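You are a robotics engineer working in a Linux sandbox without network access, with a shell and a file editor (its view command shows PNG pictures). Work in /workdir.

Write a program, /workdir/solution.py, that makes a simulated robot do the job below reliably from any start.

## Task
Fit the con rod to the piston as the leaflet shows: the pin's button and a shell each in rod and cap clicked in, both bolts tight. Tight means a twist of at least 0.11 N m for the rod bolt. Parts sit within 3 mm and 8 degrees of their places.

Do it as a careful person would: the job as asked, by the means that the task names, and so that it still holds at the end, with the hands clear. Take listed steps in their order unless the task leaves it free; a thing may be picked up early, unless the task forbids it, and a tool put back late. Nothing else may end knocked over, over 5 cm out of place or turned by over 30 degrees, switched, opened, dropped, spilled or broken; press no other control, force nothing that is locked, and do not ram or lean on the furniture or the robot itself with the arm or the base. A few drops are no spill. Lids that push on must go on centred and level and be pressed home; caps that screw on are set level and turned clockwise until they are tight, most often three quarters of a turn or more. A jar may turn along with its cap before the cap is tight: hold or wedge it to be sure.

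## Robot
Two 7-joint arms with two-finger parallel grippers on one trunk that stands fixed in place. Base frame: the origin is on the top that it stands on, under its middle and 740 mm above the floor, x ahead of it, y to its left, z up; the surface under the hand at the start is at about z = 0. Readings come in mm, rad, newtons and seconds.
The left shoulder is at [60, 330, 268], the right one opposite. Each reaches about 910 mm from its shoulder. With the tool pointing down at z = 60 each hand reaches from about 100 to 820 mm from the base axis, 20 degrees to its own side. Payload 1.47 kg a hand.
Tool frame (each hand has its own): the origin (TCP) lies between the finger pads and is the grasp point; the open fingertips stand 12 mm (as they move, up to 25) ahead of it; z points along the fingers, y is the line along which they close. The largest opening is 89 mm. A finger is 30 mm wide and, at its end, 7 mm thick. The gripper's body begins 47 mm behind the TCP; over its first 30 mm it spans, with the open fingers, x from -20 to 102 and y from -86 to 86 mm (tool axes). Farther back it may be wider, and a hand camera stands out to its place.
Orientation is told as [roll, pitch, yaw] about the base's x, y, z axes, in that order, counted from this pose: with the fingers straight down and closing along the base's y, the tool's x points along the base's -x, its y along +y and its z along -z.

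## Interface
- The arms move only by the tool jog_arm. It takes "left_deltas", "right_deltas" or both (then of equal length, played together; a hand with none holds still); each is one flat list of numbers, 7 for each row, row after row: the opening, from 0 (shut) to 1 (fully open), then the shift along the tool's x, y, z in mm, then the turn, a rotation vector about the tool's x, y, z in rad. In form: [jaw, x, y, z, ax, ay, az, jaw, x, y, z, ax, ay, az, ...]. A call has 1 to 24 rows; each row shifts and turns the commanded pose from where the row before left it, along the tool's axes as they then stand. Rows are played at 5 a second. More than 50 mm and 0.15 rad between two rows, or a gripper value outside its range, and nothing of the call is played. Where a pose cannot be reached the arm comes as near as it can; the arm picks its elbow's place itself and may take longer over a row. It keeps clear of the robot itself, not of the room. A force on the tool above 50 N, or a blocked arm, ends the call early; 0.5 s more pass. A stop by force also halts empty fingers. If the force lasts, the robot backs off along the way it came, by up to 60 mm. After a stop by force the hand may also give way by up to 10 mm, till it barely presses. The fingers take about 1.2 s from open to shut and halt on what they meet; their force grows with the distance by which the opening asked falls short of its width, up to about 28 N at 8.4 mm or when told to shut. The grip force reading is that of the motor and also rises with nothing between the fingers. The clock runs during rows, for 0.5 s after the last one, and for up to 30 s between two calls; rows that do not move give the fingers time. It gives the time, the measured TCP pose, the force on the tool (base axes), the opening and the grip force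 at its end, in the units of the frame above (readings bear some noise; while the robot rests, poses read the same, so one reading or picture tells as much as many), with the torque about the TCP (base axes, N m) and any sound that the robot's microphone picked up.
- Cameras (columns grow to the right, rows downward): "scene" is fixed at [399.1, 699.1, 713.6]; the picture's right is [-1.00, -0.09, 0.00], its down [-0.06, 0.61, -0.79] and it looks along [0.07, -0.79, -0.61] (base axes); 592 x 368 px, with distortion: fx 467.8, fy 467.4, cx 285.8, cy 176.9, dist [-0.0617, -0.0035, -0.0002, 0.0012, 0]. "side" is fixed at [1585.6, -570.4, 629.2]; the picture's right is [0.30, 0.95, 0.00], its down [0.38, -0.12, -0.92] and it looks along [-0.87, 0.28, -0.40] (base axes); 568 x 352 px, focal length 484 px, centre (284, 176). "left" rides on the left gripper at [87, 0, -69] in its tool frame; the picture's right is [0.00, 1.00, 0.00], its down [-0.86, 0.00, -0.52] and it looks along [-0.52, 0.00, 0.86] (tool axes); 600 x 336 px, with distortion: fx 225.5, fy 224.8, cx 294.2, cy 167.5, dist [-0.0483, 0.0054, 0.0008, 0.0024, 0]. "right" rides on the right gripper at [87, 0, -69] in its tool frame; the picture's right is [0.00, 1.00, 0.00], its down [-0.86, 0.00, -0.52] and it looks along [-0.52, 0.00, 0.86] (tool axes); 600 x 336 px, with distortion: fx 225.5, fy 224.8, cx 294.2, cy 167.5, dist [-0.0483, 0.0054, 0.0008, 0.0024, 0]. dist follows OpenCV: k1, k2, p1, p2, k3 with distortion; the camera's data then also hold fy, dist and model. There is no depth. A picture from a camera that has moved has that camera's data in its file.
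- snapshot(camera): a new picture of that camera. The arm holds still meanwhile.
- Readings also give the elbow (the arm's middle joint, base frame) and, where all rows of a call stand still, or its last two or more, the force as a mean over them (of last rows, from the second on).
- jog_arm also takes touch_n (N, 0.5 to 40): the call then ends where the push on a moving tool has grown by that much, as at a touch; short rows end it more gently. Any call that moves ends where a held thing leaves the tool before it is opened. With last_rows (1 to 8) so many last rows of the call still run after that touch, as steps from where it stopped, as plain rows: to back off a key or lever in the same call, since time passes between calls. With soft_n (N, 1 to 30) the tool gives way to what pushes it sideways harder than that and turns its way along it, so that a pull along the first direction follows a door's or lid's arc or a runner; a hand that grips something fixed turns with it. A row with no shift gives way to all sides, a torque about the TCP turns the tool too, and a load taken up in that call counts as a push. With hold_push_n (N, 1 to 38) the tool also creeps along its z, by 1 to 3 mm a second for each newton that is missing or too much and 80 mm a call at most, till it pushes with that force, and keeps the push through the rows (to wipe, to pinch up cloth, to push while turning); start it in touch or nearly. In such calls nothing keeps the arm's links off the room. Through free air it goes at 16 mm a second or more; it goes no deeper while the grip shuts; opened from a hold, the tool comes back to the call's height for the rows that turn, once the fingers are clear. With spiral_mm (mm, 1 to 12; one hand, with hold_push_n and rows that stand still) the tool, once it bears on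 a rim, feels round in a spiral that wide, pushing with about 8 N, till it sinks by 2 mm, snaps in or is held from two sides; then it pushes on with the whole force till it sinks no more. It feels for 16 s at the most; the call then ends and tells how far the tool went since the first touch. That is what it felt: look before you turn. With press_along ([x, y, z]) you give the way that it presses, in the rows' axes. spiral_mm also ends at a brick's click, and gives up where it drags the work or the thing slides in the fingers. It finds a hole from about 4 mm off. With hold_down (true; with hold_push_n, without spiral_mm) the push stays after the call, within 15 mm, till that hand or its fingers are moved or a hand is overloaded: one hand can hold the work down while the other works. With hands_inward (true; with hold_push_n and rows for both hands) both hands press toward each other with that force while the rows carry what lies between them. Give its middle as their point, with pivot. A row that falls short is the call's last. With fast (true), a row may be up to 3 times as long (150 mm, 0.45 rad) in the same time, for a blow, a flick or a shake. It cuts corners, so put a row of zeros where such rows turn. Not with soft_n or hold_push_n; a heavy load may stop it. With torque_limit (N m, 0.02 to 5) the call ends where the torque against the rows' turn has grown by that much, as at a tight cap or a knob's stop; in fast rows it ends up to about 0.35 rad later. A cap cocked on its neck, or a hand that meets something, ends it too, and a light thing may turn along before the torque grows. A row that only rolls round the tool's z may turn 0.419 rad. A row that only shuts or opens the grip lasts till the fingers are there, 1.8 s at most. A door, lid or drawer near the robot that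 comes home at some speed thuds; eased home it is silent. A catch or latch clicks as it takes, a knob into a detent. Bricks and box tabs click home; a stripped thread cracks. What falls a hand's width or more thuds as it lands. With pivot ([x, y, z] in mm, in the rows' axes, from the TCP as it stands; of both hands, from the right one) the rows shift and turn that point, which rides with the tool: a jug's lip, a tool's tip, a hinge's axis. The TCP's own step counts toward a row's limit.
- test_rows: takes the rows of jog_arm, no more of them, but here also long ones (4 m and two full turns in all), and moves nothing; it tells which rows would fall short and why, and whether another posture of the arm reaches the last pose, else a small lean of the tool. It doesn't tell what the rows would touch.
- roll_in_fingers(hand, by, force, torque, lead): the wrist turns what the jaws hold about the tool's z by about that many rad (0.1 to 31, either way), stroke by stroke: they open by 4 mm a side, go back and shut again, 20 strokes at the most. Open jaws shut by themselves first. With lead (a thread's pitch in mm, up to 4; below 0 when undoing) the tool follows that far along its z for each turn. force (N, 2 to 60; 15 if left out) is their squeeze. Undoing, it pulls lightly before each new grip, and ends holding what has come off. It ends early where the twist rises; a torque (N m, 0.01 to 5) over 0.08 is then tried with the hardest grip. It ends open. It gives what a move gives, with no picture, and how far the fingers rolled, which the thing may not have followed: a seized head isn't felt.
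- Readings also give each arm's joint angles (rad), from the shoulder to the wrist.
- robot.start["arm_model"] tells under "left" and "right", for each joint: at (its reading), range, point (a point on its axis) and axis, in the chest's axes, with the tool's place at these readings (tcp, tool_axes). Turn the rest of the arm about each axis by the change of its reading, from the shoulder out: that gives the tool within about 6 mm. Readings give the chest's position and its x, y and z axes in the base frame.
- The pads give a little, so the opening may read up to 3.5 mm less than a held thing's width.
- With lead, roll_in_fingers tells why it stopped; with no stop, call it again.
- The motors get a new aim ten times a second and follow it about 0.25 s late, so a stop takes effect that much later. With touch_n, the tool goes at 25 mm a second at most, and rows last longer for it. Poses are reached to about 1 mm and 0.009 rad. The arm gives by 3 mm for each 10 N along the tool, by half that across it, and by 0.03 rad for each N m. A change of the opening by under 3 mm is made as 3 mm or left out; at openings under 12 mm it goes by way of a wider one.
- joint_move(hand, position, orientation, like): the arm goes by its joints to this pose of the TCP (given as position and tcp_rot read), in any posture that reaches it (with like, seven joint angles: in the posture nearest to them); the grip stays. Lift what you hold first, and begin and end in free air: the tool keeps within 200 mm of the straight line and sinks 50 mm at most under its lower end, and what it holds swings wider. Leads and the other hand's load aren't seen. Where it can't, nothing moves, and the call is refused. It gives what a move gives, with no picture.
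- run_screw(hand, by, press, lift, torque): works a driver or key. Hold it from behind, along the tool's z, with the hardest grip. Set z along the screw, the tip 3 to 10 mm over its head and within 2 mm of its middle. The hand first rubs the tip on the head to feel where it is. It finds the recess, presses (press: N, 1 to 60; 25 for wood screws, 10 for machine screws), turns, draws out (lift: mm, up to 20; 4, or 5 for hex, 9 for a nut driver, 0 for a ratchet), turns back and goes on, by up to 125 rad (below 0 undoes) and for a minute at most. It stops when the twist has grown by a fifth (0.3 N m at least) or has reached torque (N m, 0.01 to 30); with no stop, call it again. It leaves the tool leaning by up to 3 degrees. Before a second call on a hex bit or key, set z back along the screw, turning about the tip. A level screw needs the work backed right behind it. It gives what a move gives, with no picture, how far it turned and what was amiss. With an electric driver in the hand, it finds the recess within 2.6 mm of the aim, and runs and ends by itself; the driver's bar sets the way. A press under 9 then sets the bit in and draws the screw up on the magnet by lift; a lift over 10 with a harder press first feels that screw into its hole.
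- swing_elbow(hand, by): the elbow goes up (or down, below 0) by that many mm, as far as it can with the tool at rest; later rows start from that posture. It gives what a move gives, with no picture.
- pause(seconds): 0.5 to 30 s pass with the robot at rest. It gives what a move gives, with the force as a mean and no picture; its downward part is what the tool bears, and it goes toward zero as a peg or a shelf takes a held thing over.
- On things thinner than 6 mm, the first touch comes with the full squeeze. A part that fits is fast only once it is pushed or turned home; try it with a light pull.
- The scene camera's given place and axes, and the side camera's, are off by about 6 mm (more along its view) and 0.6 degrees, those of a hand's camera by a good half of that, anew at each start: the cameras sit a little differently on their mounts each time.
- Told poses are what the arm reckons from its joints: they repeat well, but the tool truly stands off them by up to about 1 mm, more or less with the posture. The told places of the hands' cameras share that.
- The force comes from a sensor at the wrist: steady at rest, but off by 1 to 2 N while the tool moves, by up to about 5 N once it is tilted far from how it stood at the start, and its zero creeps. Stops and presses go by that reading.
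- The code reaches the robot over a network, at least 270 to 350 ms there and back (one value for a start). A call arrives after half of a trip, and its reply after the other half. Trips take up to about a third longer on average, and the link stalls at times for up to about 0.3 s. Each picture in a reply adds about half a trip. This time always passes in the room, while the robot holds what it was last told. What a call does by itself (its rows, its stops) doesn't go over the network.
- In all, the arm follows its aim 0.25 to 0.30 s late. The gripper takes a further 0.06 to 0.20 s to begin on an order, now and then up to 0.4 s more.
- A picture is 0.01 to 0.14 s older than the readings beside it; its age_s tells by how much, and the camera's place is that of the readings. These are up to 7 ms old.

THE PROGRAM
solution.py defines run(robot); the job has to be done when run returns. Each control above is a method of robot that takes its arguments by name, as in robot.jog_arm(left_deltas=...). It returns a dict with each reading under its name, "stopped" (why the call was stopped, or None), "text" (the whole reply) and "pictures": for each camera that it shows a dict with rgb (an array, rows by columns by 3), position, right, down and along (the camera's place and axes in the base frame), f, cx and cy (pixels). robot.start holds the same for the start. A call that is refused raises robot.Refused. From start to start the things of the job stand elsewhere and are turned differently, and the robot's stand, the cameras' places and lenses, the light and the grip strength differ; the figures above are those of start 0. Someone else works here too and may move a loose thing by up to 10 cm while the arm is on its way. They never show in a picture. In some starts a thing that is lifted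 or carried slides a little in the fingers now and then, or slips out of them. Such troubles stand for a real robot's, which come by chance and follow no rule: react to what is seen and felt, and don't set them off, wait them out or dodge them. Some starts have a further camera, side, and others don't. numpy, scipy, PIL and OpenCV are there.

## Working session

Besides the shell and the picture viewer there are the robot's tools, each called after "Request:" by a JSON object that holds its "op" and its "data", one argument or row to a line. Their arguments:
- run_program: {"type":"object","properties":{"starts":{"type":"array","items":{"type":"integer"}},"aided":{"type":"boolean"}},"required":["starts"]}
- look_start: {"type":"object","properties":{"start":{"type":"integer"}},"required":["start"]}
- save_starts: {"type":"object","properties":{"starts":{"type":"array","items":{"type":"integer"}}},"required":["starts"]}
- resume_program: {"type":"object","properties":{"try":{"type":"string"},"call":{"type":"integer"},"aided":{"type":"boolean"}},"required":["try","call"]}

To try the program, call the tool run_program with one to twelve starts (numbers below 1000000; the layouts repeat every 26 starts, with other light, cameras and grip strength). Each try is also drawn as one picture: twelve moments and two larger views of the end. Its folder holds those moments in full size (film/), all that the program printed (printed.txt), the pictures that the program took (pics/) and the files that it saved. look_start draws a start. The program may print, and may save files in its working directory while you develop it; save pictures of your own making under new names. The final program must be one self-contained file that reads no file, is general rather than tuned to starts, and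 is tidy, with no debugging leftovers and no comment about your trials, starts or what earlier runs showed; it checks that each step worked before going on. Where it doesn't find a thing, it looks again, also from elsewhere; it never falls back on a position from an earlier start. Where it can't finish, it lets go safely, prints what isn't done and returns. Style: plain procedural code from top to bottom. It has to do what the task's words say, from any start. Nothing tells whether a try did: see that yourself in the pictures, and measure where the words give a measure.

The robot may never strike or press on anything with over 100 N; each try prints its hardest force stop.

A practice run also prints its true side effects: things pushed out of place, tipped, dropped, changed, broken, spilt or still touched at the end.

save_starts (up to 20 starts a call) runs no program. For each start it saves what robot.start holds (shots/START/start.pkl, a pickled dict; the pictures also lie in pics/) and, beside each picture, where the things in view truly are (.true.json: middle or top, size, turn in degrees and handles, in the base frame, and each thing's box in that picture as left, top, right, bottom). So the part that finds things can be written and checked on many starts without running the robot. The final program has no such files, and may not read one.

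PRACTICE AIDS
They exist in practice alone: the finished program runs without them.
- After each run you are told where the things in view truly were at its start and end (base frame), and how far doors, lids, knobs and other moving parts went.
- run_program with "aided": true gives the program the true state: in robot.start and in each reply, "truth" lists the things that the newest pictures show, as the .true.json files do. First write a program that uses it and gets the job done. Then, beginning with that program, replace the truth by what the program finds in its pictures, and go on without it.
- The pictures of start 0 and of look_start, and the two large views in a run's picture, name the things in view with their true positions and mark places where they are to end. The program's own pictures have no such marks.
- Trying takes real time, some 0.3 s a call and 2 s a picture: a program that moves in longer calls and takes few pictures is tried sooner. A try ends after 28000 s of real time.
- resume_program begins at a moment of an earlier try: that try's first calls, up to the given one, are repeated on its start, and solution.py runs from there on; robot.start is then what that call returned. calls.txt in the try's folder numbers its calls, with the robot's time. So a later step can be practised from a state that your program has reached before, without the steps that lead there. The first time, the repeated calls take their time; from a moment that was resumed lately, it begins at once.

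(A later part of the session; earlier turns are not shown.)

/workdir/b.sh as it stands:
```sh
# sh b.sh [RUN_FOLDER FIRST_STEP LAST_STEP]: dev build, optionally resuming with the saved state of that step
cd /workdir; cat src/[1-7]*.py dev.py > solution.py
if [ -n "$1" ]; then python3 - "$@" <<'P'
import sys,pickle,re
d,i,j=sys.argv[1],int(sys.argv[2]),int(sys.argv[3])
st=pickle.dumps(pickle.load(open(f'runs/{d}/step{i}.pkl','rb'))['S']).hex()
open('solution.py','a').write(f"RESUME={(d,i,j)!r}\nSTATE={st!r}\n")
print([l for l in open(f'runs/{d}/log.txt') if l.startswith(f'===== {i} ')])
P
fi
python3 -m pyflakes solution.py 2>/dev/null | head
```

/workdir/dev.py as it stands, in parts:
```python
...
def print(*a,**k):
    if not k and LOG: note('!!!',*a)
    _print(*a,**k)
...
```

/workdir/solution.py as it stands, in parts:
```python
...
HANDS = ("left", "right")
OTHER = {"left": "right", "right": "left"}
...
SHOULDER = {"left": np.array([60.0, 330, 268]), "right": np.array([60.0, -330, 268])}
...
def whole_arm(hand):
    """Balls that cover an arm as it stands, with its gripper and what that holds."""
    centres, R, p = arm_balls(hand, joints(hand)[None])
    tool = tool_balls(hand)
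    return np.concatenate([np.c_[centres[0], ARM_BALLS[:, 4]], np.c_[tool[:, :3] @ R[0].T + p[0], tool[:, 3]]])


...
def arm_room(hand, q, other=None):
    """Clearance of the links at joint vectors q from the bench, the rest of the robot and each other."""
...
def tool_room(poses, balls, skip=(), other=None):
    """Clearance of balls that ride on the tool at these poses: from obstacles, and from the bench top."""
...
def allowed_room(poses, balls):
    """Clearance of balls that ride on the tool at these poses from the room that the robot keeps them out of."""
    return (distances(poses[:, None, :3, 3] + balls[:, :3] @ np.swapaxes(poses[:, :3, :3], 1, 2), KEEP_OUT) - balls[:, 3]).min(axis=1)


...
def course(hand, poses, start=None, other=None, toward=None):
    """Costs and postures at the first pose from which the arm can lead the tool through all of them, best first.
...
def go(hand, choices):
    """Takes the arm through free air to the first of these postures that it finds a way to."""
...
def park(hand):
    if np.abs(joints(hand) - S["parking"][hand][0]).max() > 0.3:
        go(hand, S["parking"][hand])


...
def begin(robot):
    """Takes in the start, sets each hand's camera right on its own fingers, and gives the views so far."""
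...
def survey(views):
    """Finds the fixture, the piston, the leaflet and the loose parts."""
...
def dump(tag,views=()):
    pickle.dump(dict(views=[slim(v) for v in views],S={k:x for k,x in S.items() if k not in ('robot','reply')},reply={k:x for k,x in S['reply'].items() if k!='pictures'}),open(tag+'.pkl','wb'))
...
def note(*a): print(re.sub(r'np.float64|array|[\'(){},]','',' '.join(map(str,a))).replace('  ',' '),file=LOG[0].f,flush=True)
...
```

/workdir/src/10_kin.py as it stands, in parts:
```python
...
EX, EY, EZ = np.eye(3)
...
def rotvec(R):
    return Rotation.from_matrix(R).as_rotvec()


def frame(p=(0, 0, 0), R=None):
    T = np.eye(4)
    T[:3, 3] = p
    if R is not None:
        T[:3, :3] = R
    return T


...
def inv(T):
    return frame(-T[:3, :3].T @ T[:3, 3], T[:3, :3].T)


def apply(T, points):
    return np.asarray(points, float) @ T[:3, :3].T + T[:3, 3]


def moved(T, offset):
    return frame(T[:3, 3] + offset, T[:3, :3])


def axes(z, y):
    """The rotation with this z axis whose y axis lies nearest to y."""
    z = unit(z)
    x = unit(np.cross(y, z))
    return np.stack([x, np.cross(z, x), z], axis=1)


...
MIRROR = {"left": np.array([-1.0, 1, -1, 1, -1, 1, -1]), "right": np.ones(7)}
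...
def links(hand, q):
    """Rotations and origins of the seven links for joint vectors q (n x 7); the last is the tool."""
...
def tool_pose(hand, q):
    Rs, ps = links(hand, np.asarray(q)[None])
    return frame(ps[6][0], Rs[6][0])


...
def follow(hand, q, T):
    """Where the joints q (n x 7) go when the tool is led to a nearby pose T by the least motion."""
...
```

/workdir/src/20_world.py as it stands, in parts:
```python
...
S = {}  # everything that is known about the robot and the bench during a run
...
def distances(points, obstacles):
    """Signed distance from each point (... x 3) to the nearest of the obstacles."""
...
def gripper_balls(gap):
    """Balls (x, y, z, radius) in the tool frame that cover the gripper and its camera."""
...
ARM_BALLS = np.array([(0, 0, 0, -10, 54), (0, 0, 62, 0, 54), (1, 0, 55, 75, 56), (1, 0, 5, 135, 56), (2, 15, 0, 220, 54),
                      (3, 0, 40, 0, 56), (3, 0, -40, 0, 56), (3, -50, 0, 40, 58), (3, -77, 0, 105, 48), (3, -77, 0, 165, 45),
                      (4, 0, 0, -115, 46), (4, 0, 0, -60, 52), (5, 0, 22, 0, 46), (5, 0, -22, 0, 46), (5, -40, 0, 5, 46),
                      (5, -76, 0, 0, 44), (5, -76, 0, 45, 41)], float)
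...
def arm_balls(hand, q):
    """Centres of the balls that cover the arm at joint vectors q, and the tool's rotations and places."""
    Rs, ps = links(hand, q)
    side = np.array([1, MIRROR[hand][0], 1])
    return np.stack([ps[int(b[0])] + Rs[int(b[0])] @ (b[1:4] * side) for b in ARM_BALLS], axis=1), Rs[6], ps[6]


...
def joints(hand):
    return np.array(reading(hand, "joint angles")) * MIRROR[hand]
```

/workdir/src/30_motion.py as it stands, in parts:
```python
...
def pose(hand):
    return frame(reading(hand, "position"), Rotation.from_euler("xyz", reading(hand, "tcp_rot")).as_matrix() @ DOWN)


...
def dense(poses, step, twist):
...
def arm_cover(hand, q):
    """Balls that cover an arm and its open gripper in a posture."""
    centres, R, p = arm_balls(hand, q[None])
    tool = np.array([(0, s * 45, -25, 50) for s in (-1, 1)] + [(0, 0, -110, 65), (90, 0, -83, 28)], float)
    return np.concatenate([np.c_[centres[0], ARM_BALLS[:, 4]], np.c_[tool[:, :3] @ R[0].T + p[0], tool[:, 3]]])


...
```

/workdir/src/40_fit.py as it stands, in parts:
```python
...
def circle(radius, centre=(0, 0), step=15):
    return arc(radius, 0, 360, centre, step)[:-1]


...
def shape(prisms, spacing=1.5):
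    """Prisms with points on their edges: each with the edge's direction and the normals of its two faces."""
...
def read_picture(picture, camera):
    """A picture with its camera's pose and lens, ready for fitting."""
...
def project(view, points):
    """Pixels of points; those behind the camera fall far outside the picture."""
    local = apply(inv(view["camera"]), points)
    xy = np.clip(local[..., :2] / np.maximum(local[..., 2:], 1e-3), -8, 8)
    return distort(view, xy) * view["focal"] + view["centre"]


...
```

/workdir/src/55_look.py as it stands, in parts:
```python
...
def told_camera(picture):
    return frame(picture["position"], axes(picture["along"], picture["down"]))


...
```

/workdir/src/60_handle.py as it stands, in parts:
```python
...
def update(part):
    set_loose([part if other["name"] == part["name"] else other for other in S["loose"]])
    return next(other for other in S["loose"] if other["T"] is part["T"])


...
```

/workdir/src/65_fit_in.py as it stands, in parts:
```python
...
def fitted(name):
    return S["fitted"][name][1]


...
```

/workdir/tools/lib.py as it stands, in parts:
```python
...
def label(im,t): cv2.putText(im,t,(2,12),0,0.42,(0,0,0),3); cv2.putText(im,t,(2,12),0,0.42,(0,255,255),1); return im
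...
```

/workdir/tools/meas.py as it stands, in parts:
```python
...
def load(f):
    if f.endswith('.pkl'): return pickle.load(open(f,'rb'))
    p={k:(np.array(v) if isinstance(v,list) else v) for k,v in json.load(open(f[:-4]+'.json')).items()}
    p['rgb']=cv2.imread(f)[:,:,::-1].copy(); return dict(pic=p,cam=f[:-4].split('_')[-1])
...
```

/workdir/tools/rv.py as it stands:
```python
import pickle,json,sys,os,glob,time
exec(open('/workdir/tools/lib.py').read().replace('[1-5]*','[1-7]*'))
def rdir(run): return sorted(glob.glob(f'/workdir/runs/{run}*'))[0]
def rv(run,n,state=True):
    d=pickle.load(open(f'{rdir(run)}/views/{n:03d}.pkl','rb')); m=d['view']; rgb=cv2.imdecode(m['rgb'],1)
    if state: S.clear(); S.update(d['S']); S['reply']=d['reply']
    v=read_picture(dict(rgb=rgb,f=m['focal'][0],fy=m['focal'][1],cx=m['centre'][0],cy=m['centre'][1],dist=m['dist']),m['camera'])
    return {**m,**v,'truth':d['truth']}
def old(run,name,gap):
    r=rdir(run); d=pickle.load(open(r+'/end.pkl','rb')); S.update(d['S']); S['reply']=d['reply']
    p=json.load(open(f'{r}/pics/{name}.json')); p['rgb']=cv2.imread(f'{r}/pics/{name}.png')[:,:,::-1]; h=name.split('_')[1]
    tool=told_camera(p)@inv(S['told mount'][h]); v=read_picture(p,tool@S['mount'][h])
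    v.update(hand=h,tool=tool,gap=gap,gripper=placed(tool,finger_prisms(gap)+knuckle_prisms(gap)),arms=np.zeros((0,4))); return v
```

```bash
cd /workdir; cat tools/t47.py | head -20; cat > tools/t52.py <<'E'
exec(open('tools/rv.py').read())
def rooms_at(T,gap):
    b=gripper_balls(gap); c=apply(T,b[:,:3]); o={}
    for n,s in S['obstacles'].items():
        d=distances(c,s)-b[:,3]; o[n]=(round(float(d.min()),1),b[d.argmin()].round().tolist())
    return sorted(o.items(),key=lambda e:e[1][0])[:3]
# A
v=rv('037_start11',160) if os.path.exists(rdir('037_start11')+'/views/160.pkl') else None
print(sorted(os.listdir(rdir('037_start11')+'/views'))[30:45])
d=pickle.load(open(rdir('037_start11')+'/step3.pkl','rb')); S.clear(); S.update(d['S']); S['reply']=d['reply']
print(fitted('leaflet')[:3,3],np.degrees(rotvec(fitted('leaflet')[:3,:3])))
for l in open(rdir('037_start11')+'/jm.txt'):
    w=l.split()
    if int(w[0]) in(142,148,158):
        q=np.array(w[9:16],float); T=tool_pose('right',q); print(w[0],T[:3,3].round(),T[:3,:3].round(2).tolist())
        for z in (66,54): print('  ',z,rooms_at(moved(T,(z-T[2,3])*EZ),23.8))
# B
d=pickle.load(open(rdir('037_start15')+'/step0.pkl','rb')); S.clear(); S.update(d['S']); S['reply']=d['reply']
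print('leaflet' in S['fitted'] and (fitted('leaflet')[:3,3],np.degrees(rotvec(fitted('leaflet')[:3,:3]))))
for l in open(rdir('037_start15')+'/jm.txt'):
    w=l.split()
    if int(w[0]) in(83,84,85,86):
        q=np.array(w[9:16],float)*MIRROR['left']; c=arm_balls('left',q[None])[0][0]; print(w[0],w[2:9],w[9:])
        o={n:distances(c,s)-ARM_BALLS[:,4] for n,s in S['obstacles'].items() if n!='left pedestal'}; o['floor']=c[:,2]-ARM_BALLS[:,4]
        print('   ',sorted([(round(float(x.min())),n,int(x.argmin())) for n,x in o.items()])[:3],c[[5,10,12]].round().tolist())
E
python3 tools/t52.py
```

```text
exec(open('tools/t45.py').read().split("if __name__=='__main__':\n  for run")[0])
def why(hand,q):
    c,R,p=arm_balls(hand,q[None]); c=c[0]; r=ARM_BALLS[:,4]; o=[]
    for n,sol in [('KO',KEEP_OUT)]+[(n,s) for n,s in S['obstacles'].items() if n!=hand+' pedestal']:
        d=(distances(c,sol)-r)[3:]; o.append((d.min(),n[:8]+':%d'%(d.argmin()+3)))
    o.append(((c[:,2]-r).min(),'floor'))
    far=np.r_[np.c_[c[10:],r[10:]],np.c_[p+HAND_BALLS[:,:3]@R[0].T,HAND_BALLS[:,3]]]; g=cdist(far[:,:3],c[:12])-far[:,3:]-r[:12]
    i=np.unravel_index(g[:,:4].argmin(),g[:,:4].shape); o.append((g[:,:4].min()-14,'fold%d/%d'%(i[0]+10,i[1]))); o.append((g[7:,4:].min()-8,'fold2'))
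    o.append((apart(np.r_[c,far[7:,:3]][None],np.r_[r,far[7:,3]],S['parked'][OTHER[hand]])[0]-16,'other'))
    return ' '.join('%s %.0f'%(n,d) for d,n in sorted(o)[:3])
if __name__=='__main__':
  setup(sys.argv[1]); seat=fitted('piston')@shift(z=BORE_HEIGHT)@ALONG_Y
  for depth in eval(os.environ.get("D","(42,48)")):
    res=[]
    for tilt in (58,65,72,78,84,90,100):
        for side,hold in enumerate(holds((0,4,31.3),EX,-EZ,depth,23.8,(tilt,))):
            for G in spins(72):
                poses=[seat@G@shift(z=z)@inv(hold['part']) for z in (67,depth+6)]
                if poses[0][2,2]>0.15: continue
                r=rooms(poses,[28]); z=S['F'][:3,:3].T@poses[0][:3,2]
['217.pkl', '234.pkl', '236.pkl', '241.pkl', '246.pkl', '259.pkl', '269.pkl', '271.pkl', '276.pkl', '281.pkl', '292.pkl', '302.pkl', '304.pkl', '309.pkl', '314.pkl']
[534.07 -82.8    0.  ] [  -0.   -0. -110.]
142 [ 323. -247.  113.] [[-0.75, 0.01, -0.66], [0.34, 0.86, -0.37], [0.56, -0.5, -0.65]]
   66 [('loose cap 0', (0.2, [-12.0, 15.0, 22.0, 3.0])), ('leaflet', (9.9, [-44.0, 9.0, -112.0, 16.0])), ('posts', (46.4, [12.0, 15.0, 22.0, 3.0]))]
   54 [('loose cap 0', (-9.1, [-12.0, 15.0, 22.0, 3.0])), ('leaflet', (2.9, [-44.0, 9.0, -112.0, 16.0])), ('posts', (39.6, [12.0, 15.0, 22.0, 3.0]))]
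148 [ 358. -228.   94.] [[-0.75, 0.01, -0.66], [0.34, 0.86, -0.37], [0.56, -0.5, -0.66]]
   66 [('leaflet', (-11.6, [-44.0, 9.0, -112.0, 16.0])), ('loose cap 0', (13.9, [4.0, 15.0, 22.0, 3.0])), ('posts', (75.3, [12.0, 15.0, 22.0, 3.0]))]
   54 [('leaflet', (-18.6, [-44.0, 9.0, -112.0, 16.0])), ('loose cap 0', (5.3, [12.0, 15.0, 22.0, 3.0])), ('posts', (70.0, [12.0, 15.0, 22.0, 3.0]))]
158 [ 322. -248.  113.] [[-0.75, 0.01, -0.66], [0.34, 0.87, -0.37], [0.56, -0.5, -0.66]]
   66 [('loose cap 0', (0.2, [-12.0, 15.0, 22.0, 3.0])), ('leaflet', (10.7, [-44.0, 9.0, -112.0, 16.0])), ('posts', (45.4, [12.0, 15.0, 22.0, 3.0]))]
   54 [('loose cap 0', (-7.9, [-12.0, 15.0, 22.0, 3.0])), ('leaflet', (3.7, [-44.0, 9.0, -112.0, 16.0])), ('posts', (38.8, [12.0, 15.0, 22.0, 3.0]))]
(array([455.76, 341.39,   0.  ]), array([  0.  ,   0.  , -84.93]))
83 ['0.043', '0.713', '0.871', '1.628', '-0.087', '1.452', '1.455'] ['0.023', '0.723', '0.897', '1.634', '-0.106', '1.445', '1.468', '64.0', '64.0']
    [(119, 'leaflet', 13), (142, 'cartons', 7), (142, 'holders', 7)] [[253.0, 260.0, 487.0], [423.0, 99.0, 417.0], [455.0, -5.0, 374.0]]
84 ['-0.173', '0.947', '1.009', '1.691', '0.327', '1.868', '0.973'] ['-0.183', '0.923', '1.037', '1.71', '0.246', '1.773', '1.018', '31.0', '42.0']
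    [(42, 'leaflet', 13), (142, 'cartons', 7), (142, 'holders', 7)] [[297.0, 307.0, 451.0], [457.0, 151.0, 355.0], [493.0, 46.0, 317.0]]
85 ['0.043', '0.713', '0.871', '1.628', '-0.087', '1.452', '1.455'] ['0.082', '0.684', '0.813', '1.628', '-0.049', '1.449', '1.426', '64.0', '64.0']
    [(122, 'leaflet', 13), (142, 'cartons', 7), (142, 'holders', 7)] [[245.0, 249.0, 491.0], [419.0, 93.0, 422.0], [455.0, -8.0, 376.0]]
86 ['0.335', '0.664', '0.315', '1.647', '0.625', '2.071', '0.635'] ['0.328', '0.667', '0.325', '1.646', '0.623', '2.068', '0.639', '40.0', '40.0']
    [(51, 'leaflet', 13), (142, 'cartons', 7), (142, 'holders', 7)] [[241.0, 210.0, 475.0], [439.0, 105.0, 378.0], [501.0, 27.0, 317.0]]
```

View /workdir/runs/037_start15/film.png

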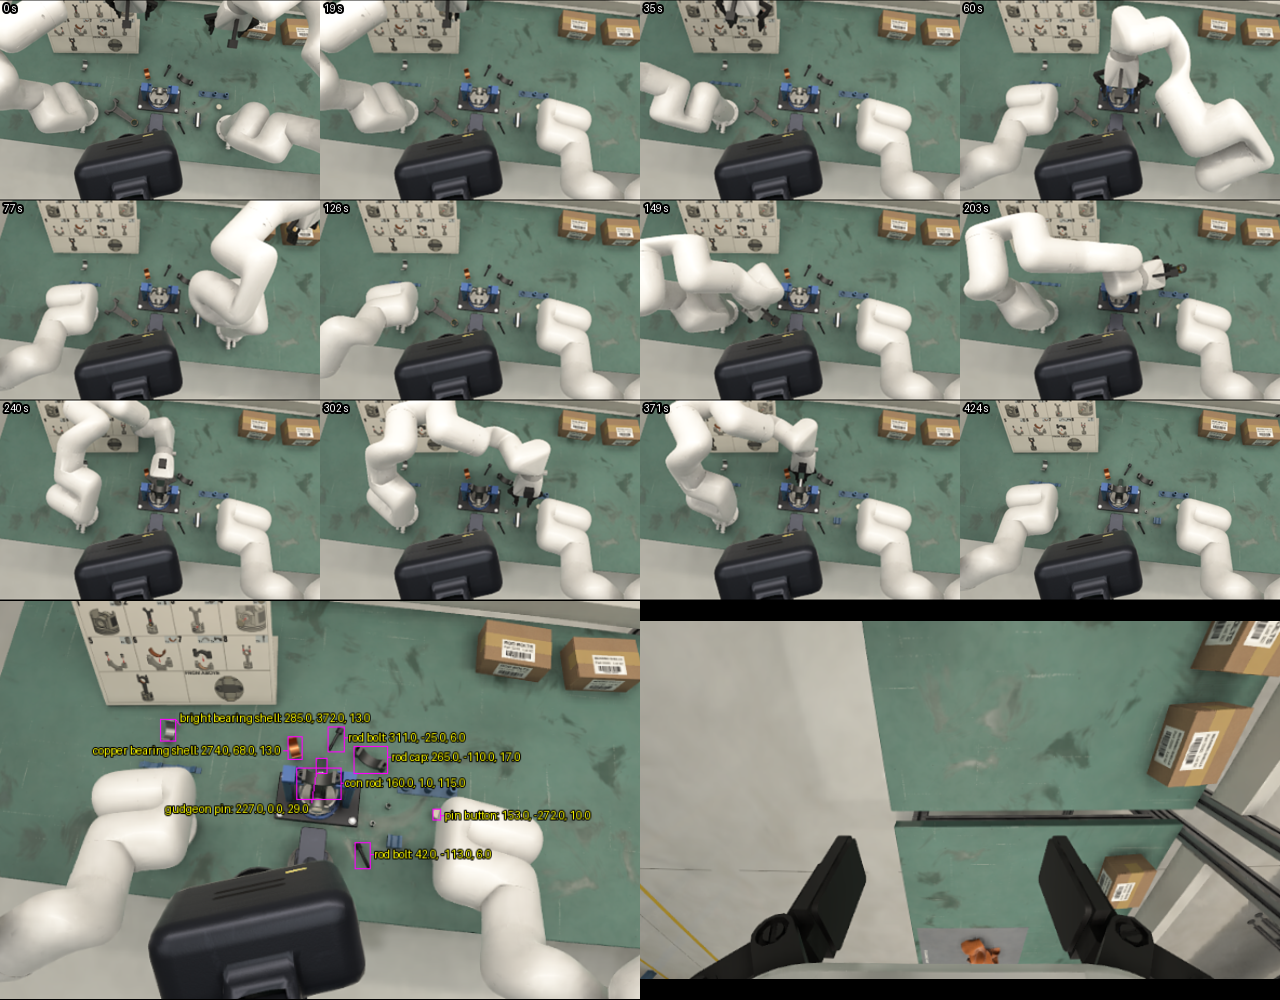

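```bash
cd /workdir; ls runs/037_start15/film | head -20; cat runs/037_start15/film/*240*.json 2>/dev/null | head -c 600; awk '$2>225 && $2<245' runs/037_start15/calls.txt | tr '\n' ';'; awk '$2>365 && $2<375' runs/037_start15/calls.txt | tr '\n' ';'; awk '$2>298 && $2<306' runs/037_start15/calls.txt | tr '\n' ';'; grep -n "def sheet\|def draw\|def label" -A6 tools/lib.py | head -40
```

```text
00_0s.png
01_19s.png
02_35s.png
03_60s.png
04_77s.png
05_126s.png
06_149s.png
07_203s.png
08_240s.png
09_302s.png
10_371s.png
11_424s.png
91 225.2 s jog_arm;92 226.6 s jog_arm;93 227.0 s snapshot;94 228.8 s jog_arm;95 233.3 s jog_arm;96 234.5 s jog_arm;97 235.6 s jog_arm;98 240.0 s jog_arm;99 241.7 s jog_arm;100 243.7 s jog_arm;157 370.8 s jog_arm;158 372.7 s jog_arm;159 373.8 s jog_arm;128 298.1 s joint_move;129 300.1 s joint_move;130 301.6 s jog_arm;131 301.9 s snapshot;132 305.0 s jog_arm;133 305.4 s snapshot;8:def draw(view,items,scale=3,g=0.7,crop=None,pad=25):
9-    im=(255*(view['rgb'][:,:,::-1]/255.).clip(0,1)**g).astype(np.uint8)
10-    px=[seen_edges(view,m,T,c)[1] for m,T,c in items]
11-    if crop is None:
12-        a=np.concatenate(px) if px and sum(map(len,px)) else np.array([[0,0],[600,336]]); crop=[*np.maximum(a.min(0)-pad,0).astype(int),*(a.max(0)+pad).astype(int)]
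13-    im=cv2.resize(im[crop[1]:crop[3],crop[0]:crop[2]],None,fx=scale,fy=scale,interpolation=cv2.INTER_CUBIC)
14-    for k,p in enumerate(px):
--
17:def label(im,t): cv2.putText(im,t,(2,12),0,0.42,(0,0,0),3); cv2.putText(im,t,(2,12),0,0.42,(0,255,255),1); return im
18:def sheet(ims,out,width=1900):
19-    rows=[[]]
20-    for i in ims:
21-        if rows[-1] and sum(j.shape[1]+3 for j in rows[-1])+i.shape[1]>width: rows.append([])
22-        rows[-1].append(i)
23-    def hcat(ims):
24-        h=max(i.shape[0] for i in ims); return np.hstack([np.pad(i,((0,h-i.shape[0]),(0,3),(0,0))) for i in ims])
```

```bash
cd /workdir; cat > tools/t53.py <<'E'
exec(open('tools/rv.py').read())
ims=[]
st=pickle.load(open('shots/15/start.pkl','rb')); p=st['pictures']['scene']; v=read_picture(p,told_camera(p))
for f,n in (('08_240s',103),('09_302s',131),('10_371s',160)):
    im=cv2.imread(f'runs/037_start15/film/{f}.png')
    ns=sorted(int(x[:3]) for x in os.listdir('runs/037_start15/views')); k=min(ns,key=lambda a:abs(a-n))
    d=pickle.load(open(f'runs/037_start15/views/{k:03d}.pkl','rb')); S.update(d['S']); S['reply']=d['reply']; q=joints('left')
    tgt={'08_240s':(178.4,-.2,108.2),'10_371s':(245.7,-.1,70)}.get(f)
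    if tgt:
        k={'08_240s':93,'10_371s':145}[f]; k=min(ns,key=lambda a:abs(a-k)); d=pickle.load(open(f'runs/037_start15/views/{k:03d}.pkl','rb')); S['reply']=d['reply']; q=joints('left')
        T=pose('left'); 
        for P in dense([T,frame(tgt,T[:3,:3])],20,.1): q=follow('left',q[None],P)[0][0]
    c=arm_balls('left',q[None])[0][0]; s=im.shape[1]/v['rgb'].shape[1]; K=2.2
    im=cv2.resize(im,None,fx=K,fy=K,interpolation=cv2.INTER_CUBIC)
    for i,(b,r) in enumerate(zip(c,ARM_BALLS[:,4])):
        a=axes(b-v['camera'][:3,3],EY+.3*EX)[:,:2]; cv2.polylines(im,[((project(v,b+circle(r)@a.T)+.5)*s*K).astype(np.int32)],True,(0,0,255),1)
    ims.append(im[:470,:900])
cv2.imwrite('v/a.png',np.vstack(ims)); print(im.shape,v['rgb'].shape)
E
python3 tools/t53.py
```

```text
(880, 1408, 3) (368, 592, 3)
```

View /workdir/v/a.png

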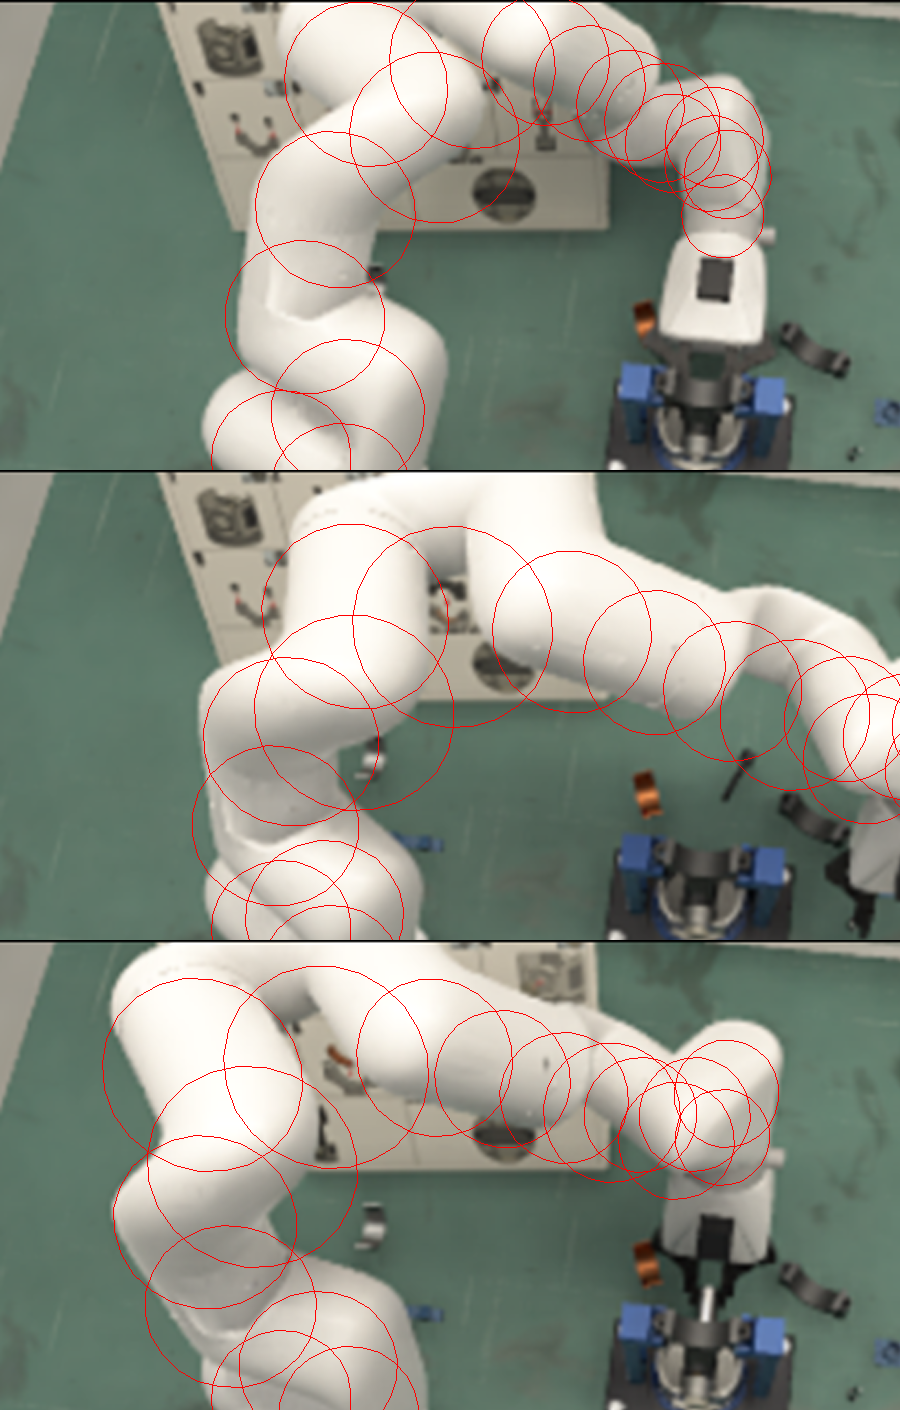

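```bash
cd /workdir; sh b.sh; cat >> solution.py <<'E'
def _run(robot):
    survey(begin(robot)); out=[]
    cams=[c for c in robot.start['pictures'] if c not in HANDS]
    rng=np.random.default_rng(int(robot.start['pictures']['scene']['position'][0])%1000)
    for hand in HANDS:
        park(OTHER[hand]); n=0
        while n<26:
            R=Rotation.random(random_state=rng).as_matrix()
            if R[2,2]>0.2: continue
            T=frame((rng.uniform(250,650),np.sign(SHOULDER[hand][1])*rng.uniform(-250,450),rng.uniform(120,420)),R)
            if min(np.min(tool_room([T],gripper_balls(89))),allowed_room(T[None],gripper_balls(89))[0])<60: continue
            c,q=course(hand,[T]); q=q[c<4] if len(q) else q
            q=q[arm_room(hand,q,whole_arm(OTHER[hand]))>45] if len(q) else q
            if not len(q): continue
            try: go(hand,q[rng.permutation(len(q))])
            except Trouble as e: note('!!!',e); continue
            n+=1
            for c in cams:
                p=robot.snapshot(camera=c)['pictures'][c]; out.append((c,hand,{h:joints(h) for h in HANDS},p))
    pickle.dump(out,open('carve.pkl','wb'))
E
python3 - <<'E'
import pickle
for s in range(26):
    d=pickle.load(open(f'/workdir/shots/{s}/start.pkl','rb')); print(s,[round(x) for x in d['pictures']['scene']['position']],'side' in d['pictures'],end=' | ')
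E
```

```text
0 [399, 699, 714] True | 1 [1446, -404, 1053] True | 2 [599, 1047, 1288] True | 3 [1264, -393, 782] True | 4 [1223, -279, 668] True | 5 [1179, -387, 873] True | 6 [1184, -330, 781] True | 7 [1217, -628, 1265] True | 8 [1589, -230, 902] True | 9 [1066, -491, 905] True | 10 [1203, -277, 646] True | 11 [624, -908, 787] True | 12 [1206, -242, 734] True | 13 [1005, -584, 930] True | 14 [1164, -453, 788] True | 15 [-109, -14, 1087] True | 16 [1296, -84, 638] True | 17 [1063, -265, 951] True | 18 [1154, -333, 906] True | 19 [544, -753, 635] True | 20 [1118, -468, 976] True | 21 [565, 820, 905] True | 22 [476, 827, 698] True | 23 [-121, 60, 788] True | 24 [563, 536, 745] True | 25 [1168, -204, 840] True | 
```

Request:
{"op": "run_program", "data": {
  "starts": [2,7,13,21],
  "aided": true
}}

```text
start 2: the program ran to its end; ended at 715 s after 473 calls; force stops 0; side effects: none; picture: runs/038_start2/film.png
truly, at the start (base frame, mm): con rod middle [656.0, -299.0, 12.0], turned 14.0 degrees; gudgeon pin middle [382.0, -71.0, 26.0], turned 135.0 degrees; rod cap middle [542.0, -145.0, 17.0], turned -54.0 degrees; ring dowel middle [404.0, -347.0, 8.0], turned 95.0 degrees; ring dowel middle [465.0, -59.0, 8.0], turned 72.0 degrees; pin button middle [253.0, -29.0, 10.0], turned -64.0 degrees; copper bearing shell middle [546.0, -640.0, 13.0], turned -64.0 degrees; bright bearing shell middle [641.0, -452.0, 13.0], turned 162.0 degrees; rod bolt middle [341.0, -321.0, 6.0], turned -111.0 degrees; rod bolt middle [457.0, 22.0, 6.0], turned 105.0 degrees; leaflet middle [331.0, -650.0, 133.0], turned 127.0 degrees; slipper piston middle [453.0, -255.0, 45.0], turned 135.0 degrees
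truly, at the end (base frame, mm): con rod middle [656.0, -299.0, 12.0], turned 14.0 degrees; gudgeon pin middle [382.0, -71.0, 26.0], turned 135.0 degrees; rod cap middle [542.0, -145.0, 17.0], turned -54.0 degrees; ring dowel middle [404.0, -347.0, 8.0], turned 95.0 degrees; ring dowel middle [465.0, -59.0, 8.0], turned 72.0 degrees; pin button middle [253.0, -29.0, 10.0], turned -64.0 degrees; copper bearing shell middle [546.0, -640.0, 13.0], turned -64.0 degrees; bright bearing shell middle [641.0, -452.0, 13.0], turned 162.0 degrees; rod bolt middle [341.0, -321.0, 6.0], turned -111.0 degrees; rod bolt middle [457.0, 22.0, 6.0], turned 105.0 degrees

start 7: the program ran to its end; ended at 812 s after 510 calls; force stops 0; side effects: none; picture: runs/038_start7/film.png
truly, at the start (base frame, mm): con rod middle [726.0, -318.0, 12.0], turned 41.0 degrees; gudgeon pin middle [382.0, -71.0, 26.0], turned 135.0 degrees; rod cap middle [550.0, -409.0, 17.0], turned 70.0 degrees; ring dowel middle [262.0, -200.0, 8.0], turned 0.0 degrees; ring dowel middle [448.0, -29.0, 8.0], turned -77.0 degrees; pin button middle [349.0, -311.0, 10.0], turned 3.0 degrees; copper bearing shell middle [772.0, -511.0, 13.0], turned -52.0 degrees; bright bearing shell middle [363.0, -436.0, 13.0], turned 3.0 degrees; rod bolt middle [270.0, 103.0, 6.0], turned 36.0 degrees; rod bolt middle [188.0, 8.0, 6.0], turned -122.0 degrees; slipper piston middle [453.0, -255.0, 45.0], turned 135.0 degrees; leaflet middle [363.0, -703.0, 133.0], turned 127.0 degrees
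truly, at the end (base frame, mm): con rod middle [726.0, -318.0, 12.0], turned 41.0 degrees; gudgeon pin middle [382.0, -71.0, 26.0], turned 135.0 degrees; rod cap middle [550.0, -409.0, 17.0], turned 70.0 degrees; ring dowel middle [262.0, -200.0, 8.0], turned 0.0 degrees; ring dowel middle [448.0, -29.0, 8.0], turned -77.0 degrees; pin button middle [349.0, -311.0, 10.0], turned 3.0 degrees; copper bearing shell middle [772.0, -511.0, 13.0], turned -52.0 degrees; bright bearing shell middle [363.0, -436.0, 13.0], turned 3.0 degrees; rod bolt middle [270.0, 103.0, 6.0], turned 36.0 degrees; rod bolt middle [188.0, 8.0, 6.0], turned -122.0 degrees; slipper piston middle [453.0, -255.0, 45.0], turned 135.0 degrees

start 13: the program ran to its end; ended at 797 s after 511 calls; force stops 0; side effects: none; picture: runs/038_start13/film.png
truly, at the start (base frame, mm): con rod middle [666.0, -241.0, 12.0], turned 31.0 degrees; gudgeon pin middle [312.0, 0.0, 26.0], turned 135.0 degrees; rod cap middle [377.0, -348.0, 17.0], turned -173.0 degrees; ring dowel middle [100.0, -96.0, 8.0], turned -169.0 degrees; pin button middle [312.0, -99.0, 9.0], turned -96.0 degrees; copper bearing shell middle [784.0, -334.0, 13.0], turned -167.0 degrees; bright bearing shell middle [452.0, -84.0, 13.0], turned -42.0 degrees; rod bolt middle [157.0, -139.0, 6.0], turned 91.0 degrees; rod bolt middle [279.0, 174.0, 6.0], turned 159.0 degrees; leaflet middle [323.0, -609.0, 133.0], turned 114.0 degrees; slipper piston middle [382.0, -184.0, 45.0], turned 135.0 degrees
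truly, at the end (base frame, mm): con rod middle [666.0, -241.0, 12.0], turned 31.0 degrees; gudgeon pin middle [312.0, 0.0, 26.0], turned 135.0 degrees; rod cap middle [377.0, -348.0, 17.0], turned -173.0 degrees; ring dowel middle [234.0, -258.0, 8.0], turned 28.0 degrees; ring dowel middle [100.0, -96.0, 8.0], turned -169.0 degrees; pin button middle [312.0, -99.0, 9.0], turned -96.0 degrees; copper bearing shell middle [784.0, -334.0, 13.0], turned -167.0 degrees; bright bearing shell middle [452.0, -84.0, 13.0], turned -42.0 degrees; rod bolt middle [157.0, -139.0, 6.0], turned 91.0 degrees; rod bolt middle [279.0, 174.0, 6.0], turned 159.0 degrees; slipper piston middle [382.0, -184.0, 45.0], turned 135.0 degrees

start 21: the program ran to its end; ended at 785 s after 492 calls; force stops 0; side effects: none; picture: runs/038_start21/film.png
truly, at the start (base frame, mm): con rod middle [40.0, 494.0, 12.0], turned -157.0 degrees; gudgeon pin middle [130.0, 71.0, 26.0], turned -90.0 degrees; rod cap middle [324.0, 370.0, 17.0], turned 56.0 degrees; ring dowel middle [342.0, 216.0, 8.0], turned 91.0 degrees; pin button middle [468.0, 114.0, 10.0], turned 16.0 degrees; copper bearing shell middle [242.0, 458.0, 13.0], turned 12.0 degrees; bright bearing shell middle [115.0, 764.0, 13.0], turned -116.0 degrees; rod bolt middle [16.0, 234.0, 6.0], turned -160.0 degrees; rod bolt middle [267.0, 122.0, 6.0], turned 131.0 degrees; slipper piston middle [210.0, 250.0, 45.0], turned -90.0 degrees
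truly, at the end (base frame, mm): con rod middle [40.0, 494.0, 12.0], turned -157.0 degrees; gudgeon pin middle [130.0, 71.0, 26.0], turned -90.0 degrees; rod cap middle [324.0, 370.0, 17.0], turned 56.0 degrees; ring dowel middle [75.0, -47.0, 8.0], turned -147.0 degrees; ring dowel middle [342.0, 216.0, 8.0], turned 91.0 degrees; pin button middle [468.0, 114.0, 10.0], turned 16.0 degrees; copper bearing shell middle [242.0, 458.0, 13.0], turned 12.0 degrees; bright bearing shell middle [115.0, 764.0, 13.0], turned -116.0 degrees; rod bolt middle [16.0, 234.0, 6.0], turned -160.0 degrees; rod bolt middle [267.0, 122.0, 6.0], turned 131.0 degrees; parts carton middle [630.0, -190.0, 35.0], turned -93.0 degrees; parts carton middle [620.0, -410.0, 35.0], turned -85.0 degrees
```

```bash
cd /workdir; cat > tools/carve.py <<'E'
exec(open('tools/rv.py').read())
ALL=[]
for run in (2,7,13,21):
    data=pickle.load(open(f'runs/038_start{run}/carve.pkl','rb'))
    for cam in ('scene','side'):
        ds=[d for d in data if d[0]==cam]
        if not ds: continue
        st=np.array([cv2.GaussianBlur(d[3]['rgb'].astype(np.float32),(0,0),.7) for d in ds])
        # background: per pixel, the commonest colour among frames where no modelled arm is near
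        v=read_picture(ds[0][3],told_camera(ds[0][3])); near=[]
        for d in ds:
            m=np.zeros(st.shape[1:3],np.uint8)
            for h in HANDS:
                for b in arm_cover(h,d[2][h]):
                    a=axes(b[:3]-v['camera'][:3,3],EY+.3*EX)[:,:2]
                    if apply(inv(v['camera']),b[:3])[2]>200: cv2.fillConvexPoly(m,project(v,b[:3]+circle(b[3]+45)@a.T).astype(np.int32),1)
            near.append(m>0)
        near=np.array(near); bg=np.ma.median(np.ma.array(st,mask=np.repeat(near[...,None],3,3)),axis=0); okbg=(~near).sum(0)>=3; bg=bg.filled(0)
        for d,im in zip(ds,st):
            r,g,b=np.moveaxis(im+4,2,0); R,G,B=np.moveaxis(bg+4,2,0)
            green=(np.log(g/r)>0.6*np.median(np.log(G/R)[np.log(G/R)>.12]))&(g>b*.95)
            same=okbg&(np.abs(im-bg).max(2)<7)
            cls=np.where(green|(same&(np.log(G/R)>.1)),1,np.where(same,2,np.where(okbg&((im-bg).mean(2)>14),3,0))).astype(np.uint8)
            ALL.append(dict(view={k:v[k] for k in v if k not in('light','slants')}|{'rgb':d[3]['rgb']},cls=cls,q=d[2],hand=d[1],tag=(run,cam)))
pickle.dump(ALL,open('/tmp/carve.pkl','wb'))
ims=[np.hstack([a['view']['rgb'][:,:,::-1].astype(np.uint8),np.array([(0,0,0),(0,160,0),(160,0,0),(255,255,255)],np.uint8)[a['cls']]])[:352,:1130] for a in ALL[30::104]]
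cv2.imwrite('v/a.png',np.vstack(ims)); print(len(ALL))
E
python3 tools/carve.py
```

```text
416
```

View /workdir/v/a.png

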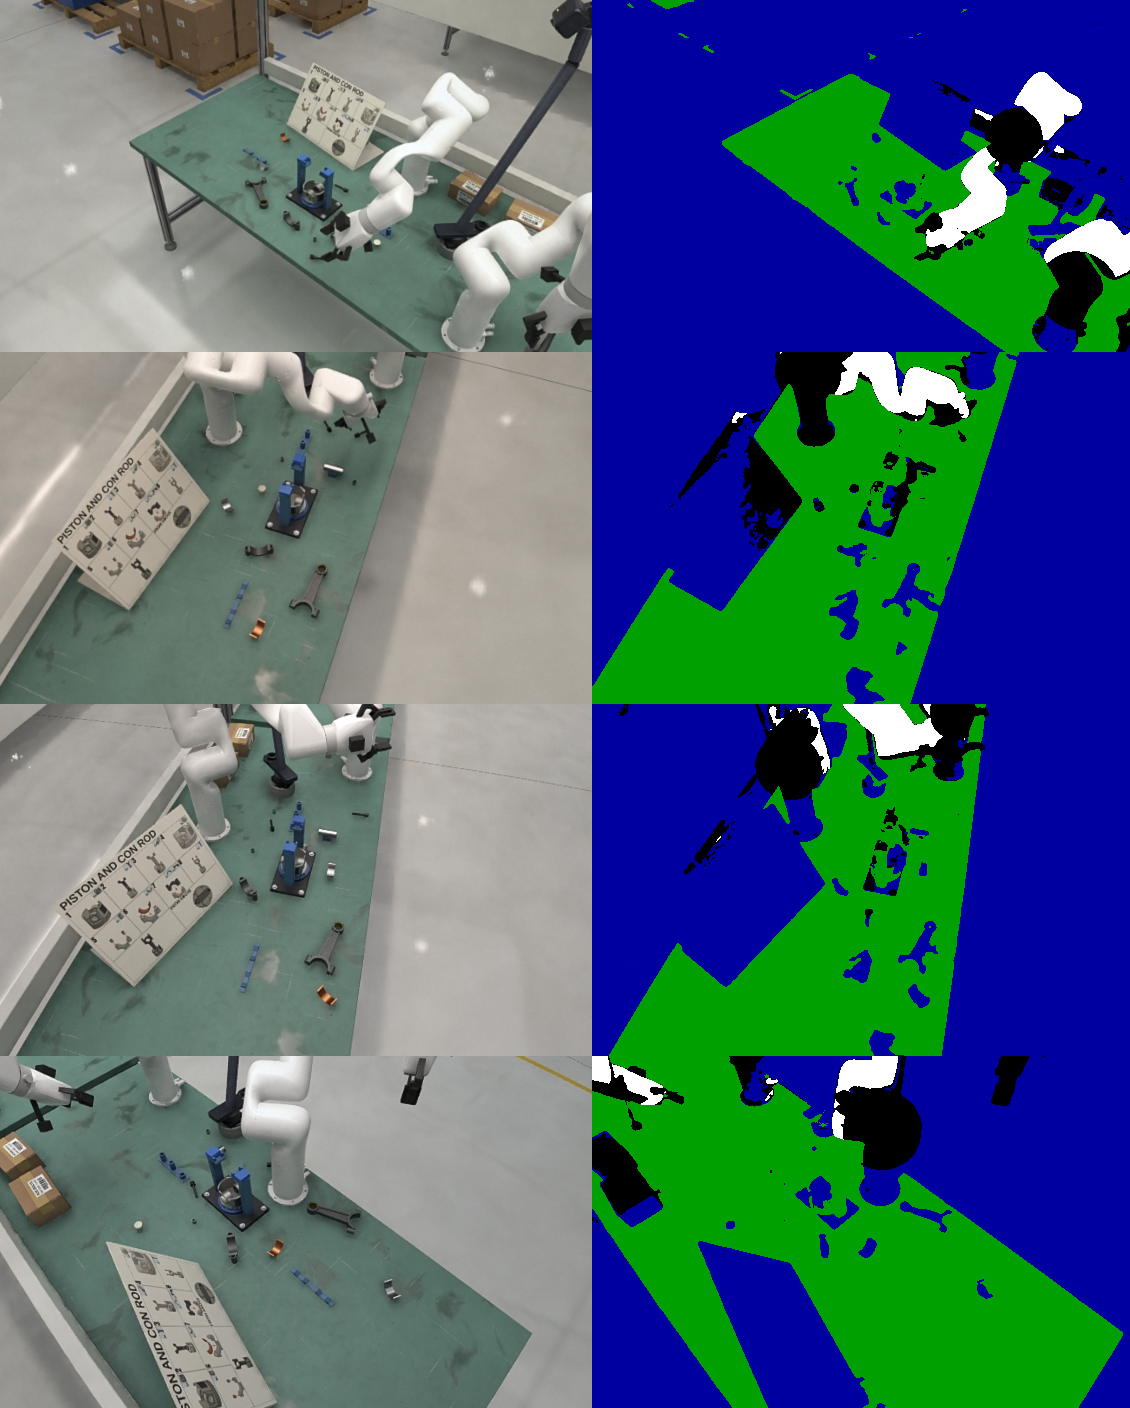

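```bash
cd /workdir; cat > tools/carve2.py <<'E'
exec(open('tools/rv.py').read())
ALL=pickle.load(open('/tmp/carve.pkl','rb'))
RANGE={0:((-130,130),(-150,150),(-130,130)),1:((-130,130),(-150,150),(-90,210)),2:((-110,150),(-150,150),(150,390)),3:((-170,110),(-150,150),(-90,210)),4:((-130,130),(-150,150),(-200,100)),5:((-160,100),(-150,150),(-120,130))}
def rooms(h,q): return links(h,q[None])
V={}; ims=[]
for h in HANDS:
    row=[]
    for k,rg in RANGE.items():
        g=np.stack(np.meshgrid(*[np.arange(a,b+1,6.) for a,b in rg],indexing='ij'),-1); P=g.reshape(-1,3); bad=np.zeros(len(P)); n=np.zeros(len(P))
        for a in ALL:
            if a['hand']!=h: continue
            Rs,ps=links(h,a['q'][h][None]); px=np.round(project(a['view'],ps[k][0]+P@Rs[k][0].T)).astype(int); H,W=a['cls'].shape
            ok=(px[:,0]>=0)&(px[:,0]<W)&(px[:,1]>=0)&(px[:,1]<H); c=np.where(ok,a['cls'][px[:,1].clip(0,H-1),px[:,0].clip(0,W-1)],0)
            bad+=(c==1)+0.6*(c==2); n+=c>0
        f=(bad/np.maximum(n,1)).reshape(g.shape[:3]); V[h,k]=(g,f,n.reshape(f.shape))
        f=np.where(n.reshape(f.shape)>8,f,1)
        for ax in (0,1):
            im=(255*np.clip(1-f.min(ax)/.3,0,1)).astype(np.uint8).T[::-1]; im=cv2.cvtColor(cv2.resize(im,None,fx=3,fy=3,interpolation=cv2.INTER_LINEAR),cv2.COLOR_GRAY2BGR); o=1-ax
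            for b in ARM_BALLS:
                if b[0]==k: c=b[1:4]*[1,MIRROR[h][0],1]; cv2.circle(im,(int((c[o]-rg[o][0])/2),int((rg[2][1]-c[2])/2)),int(b[4]/2),(0,0,255),1)
            row.append(np.pad(label(im,h[0]+str(k)+'yx'[ax]),((0,160-im.shape[0]),(0,156-im.shape[1]),(0,0)),constant_values=60))
    ims+=[np.hstack(row[0::2]),np.hstack(row[1::2])]
pickle.dump(V,open('/tmp/vox.pkl','wb')); cv2.imwrite('v/a.png',cv2.resize(np.vstack(ims),None,fx=1.4,fy=1.4))
E
python3 tools/carve2.py
```

```text
(no output)
```

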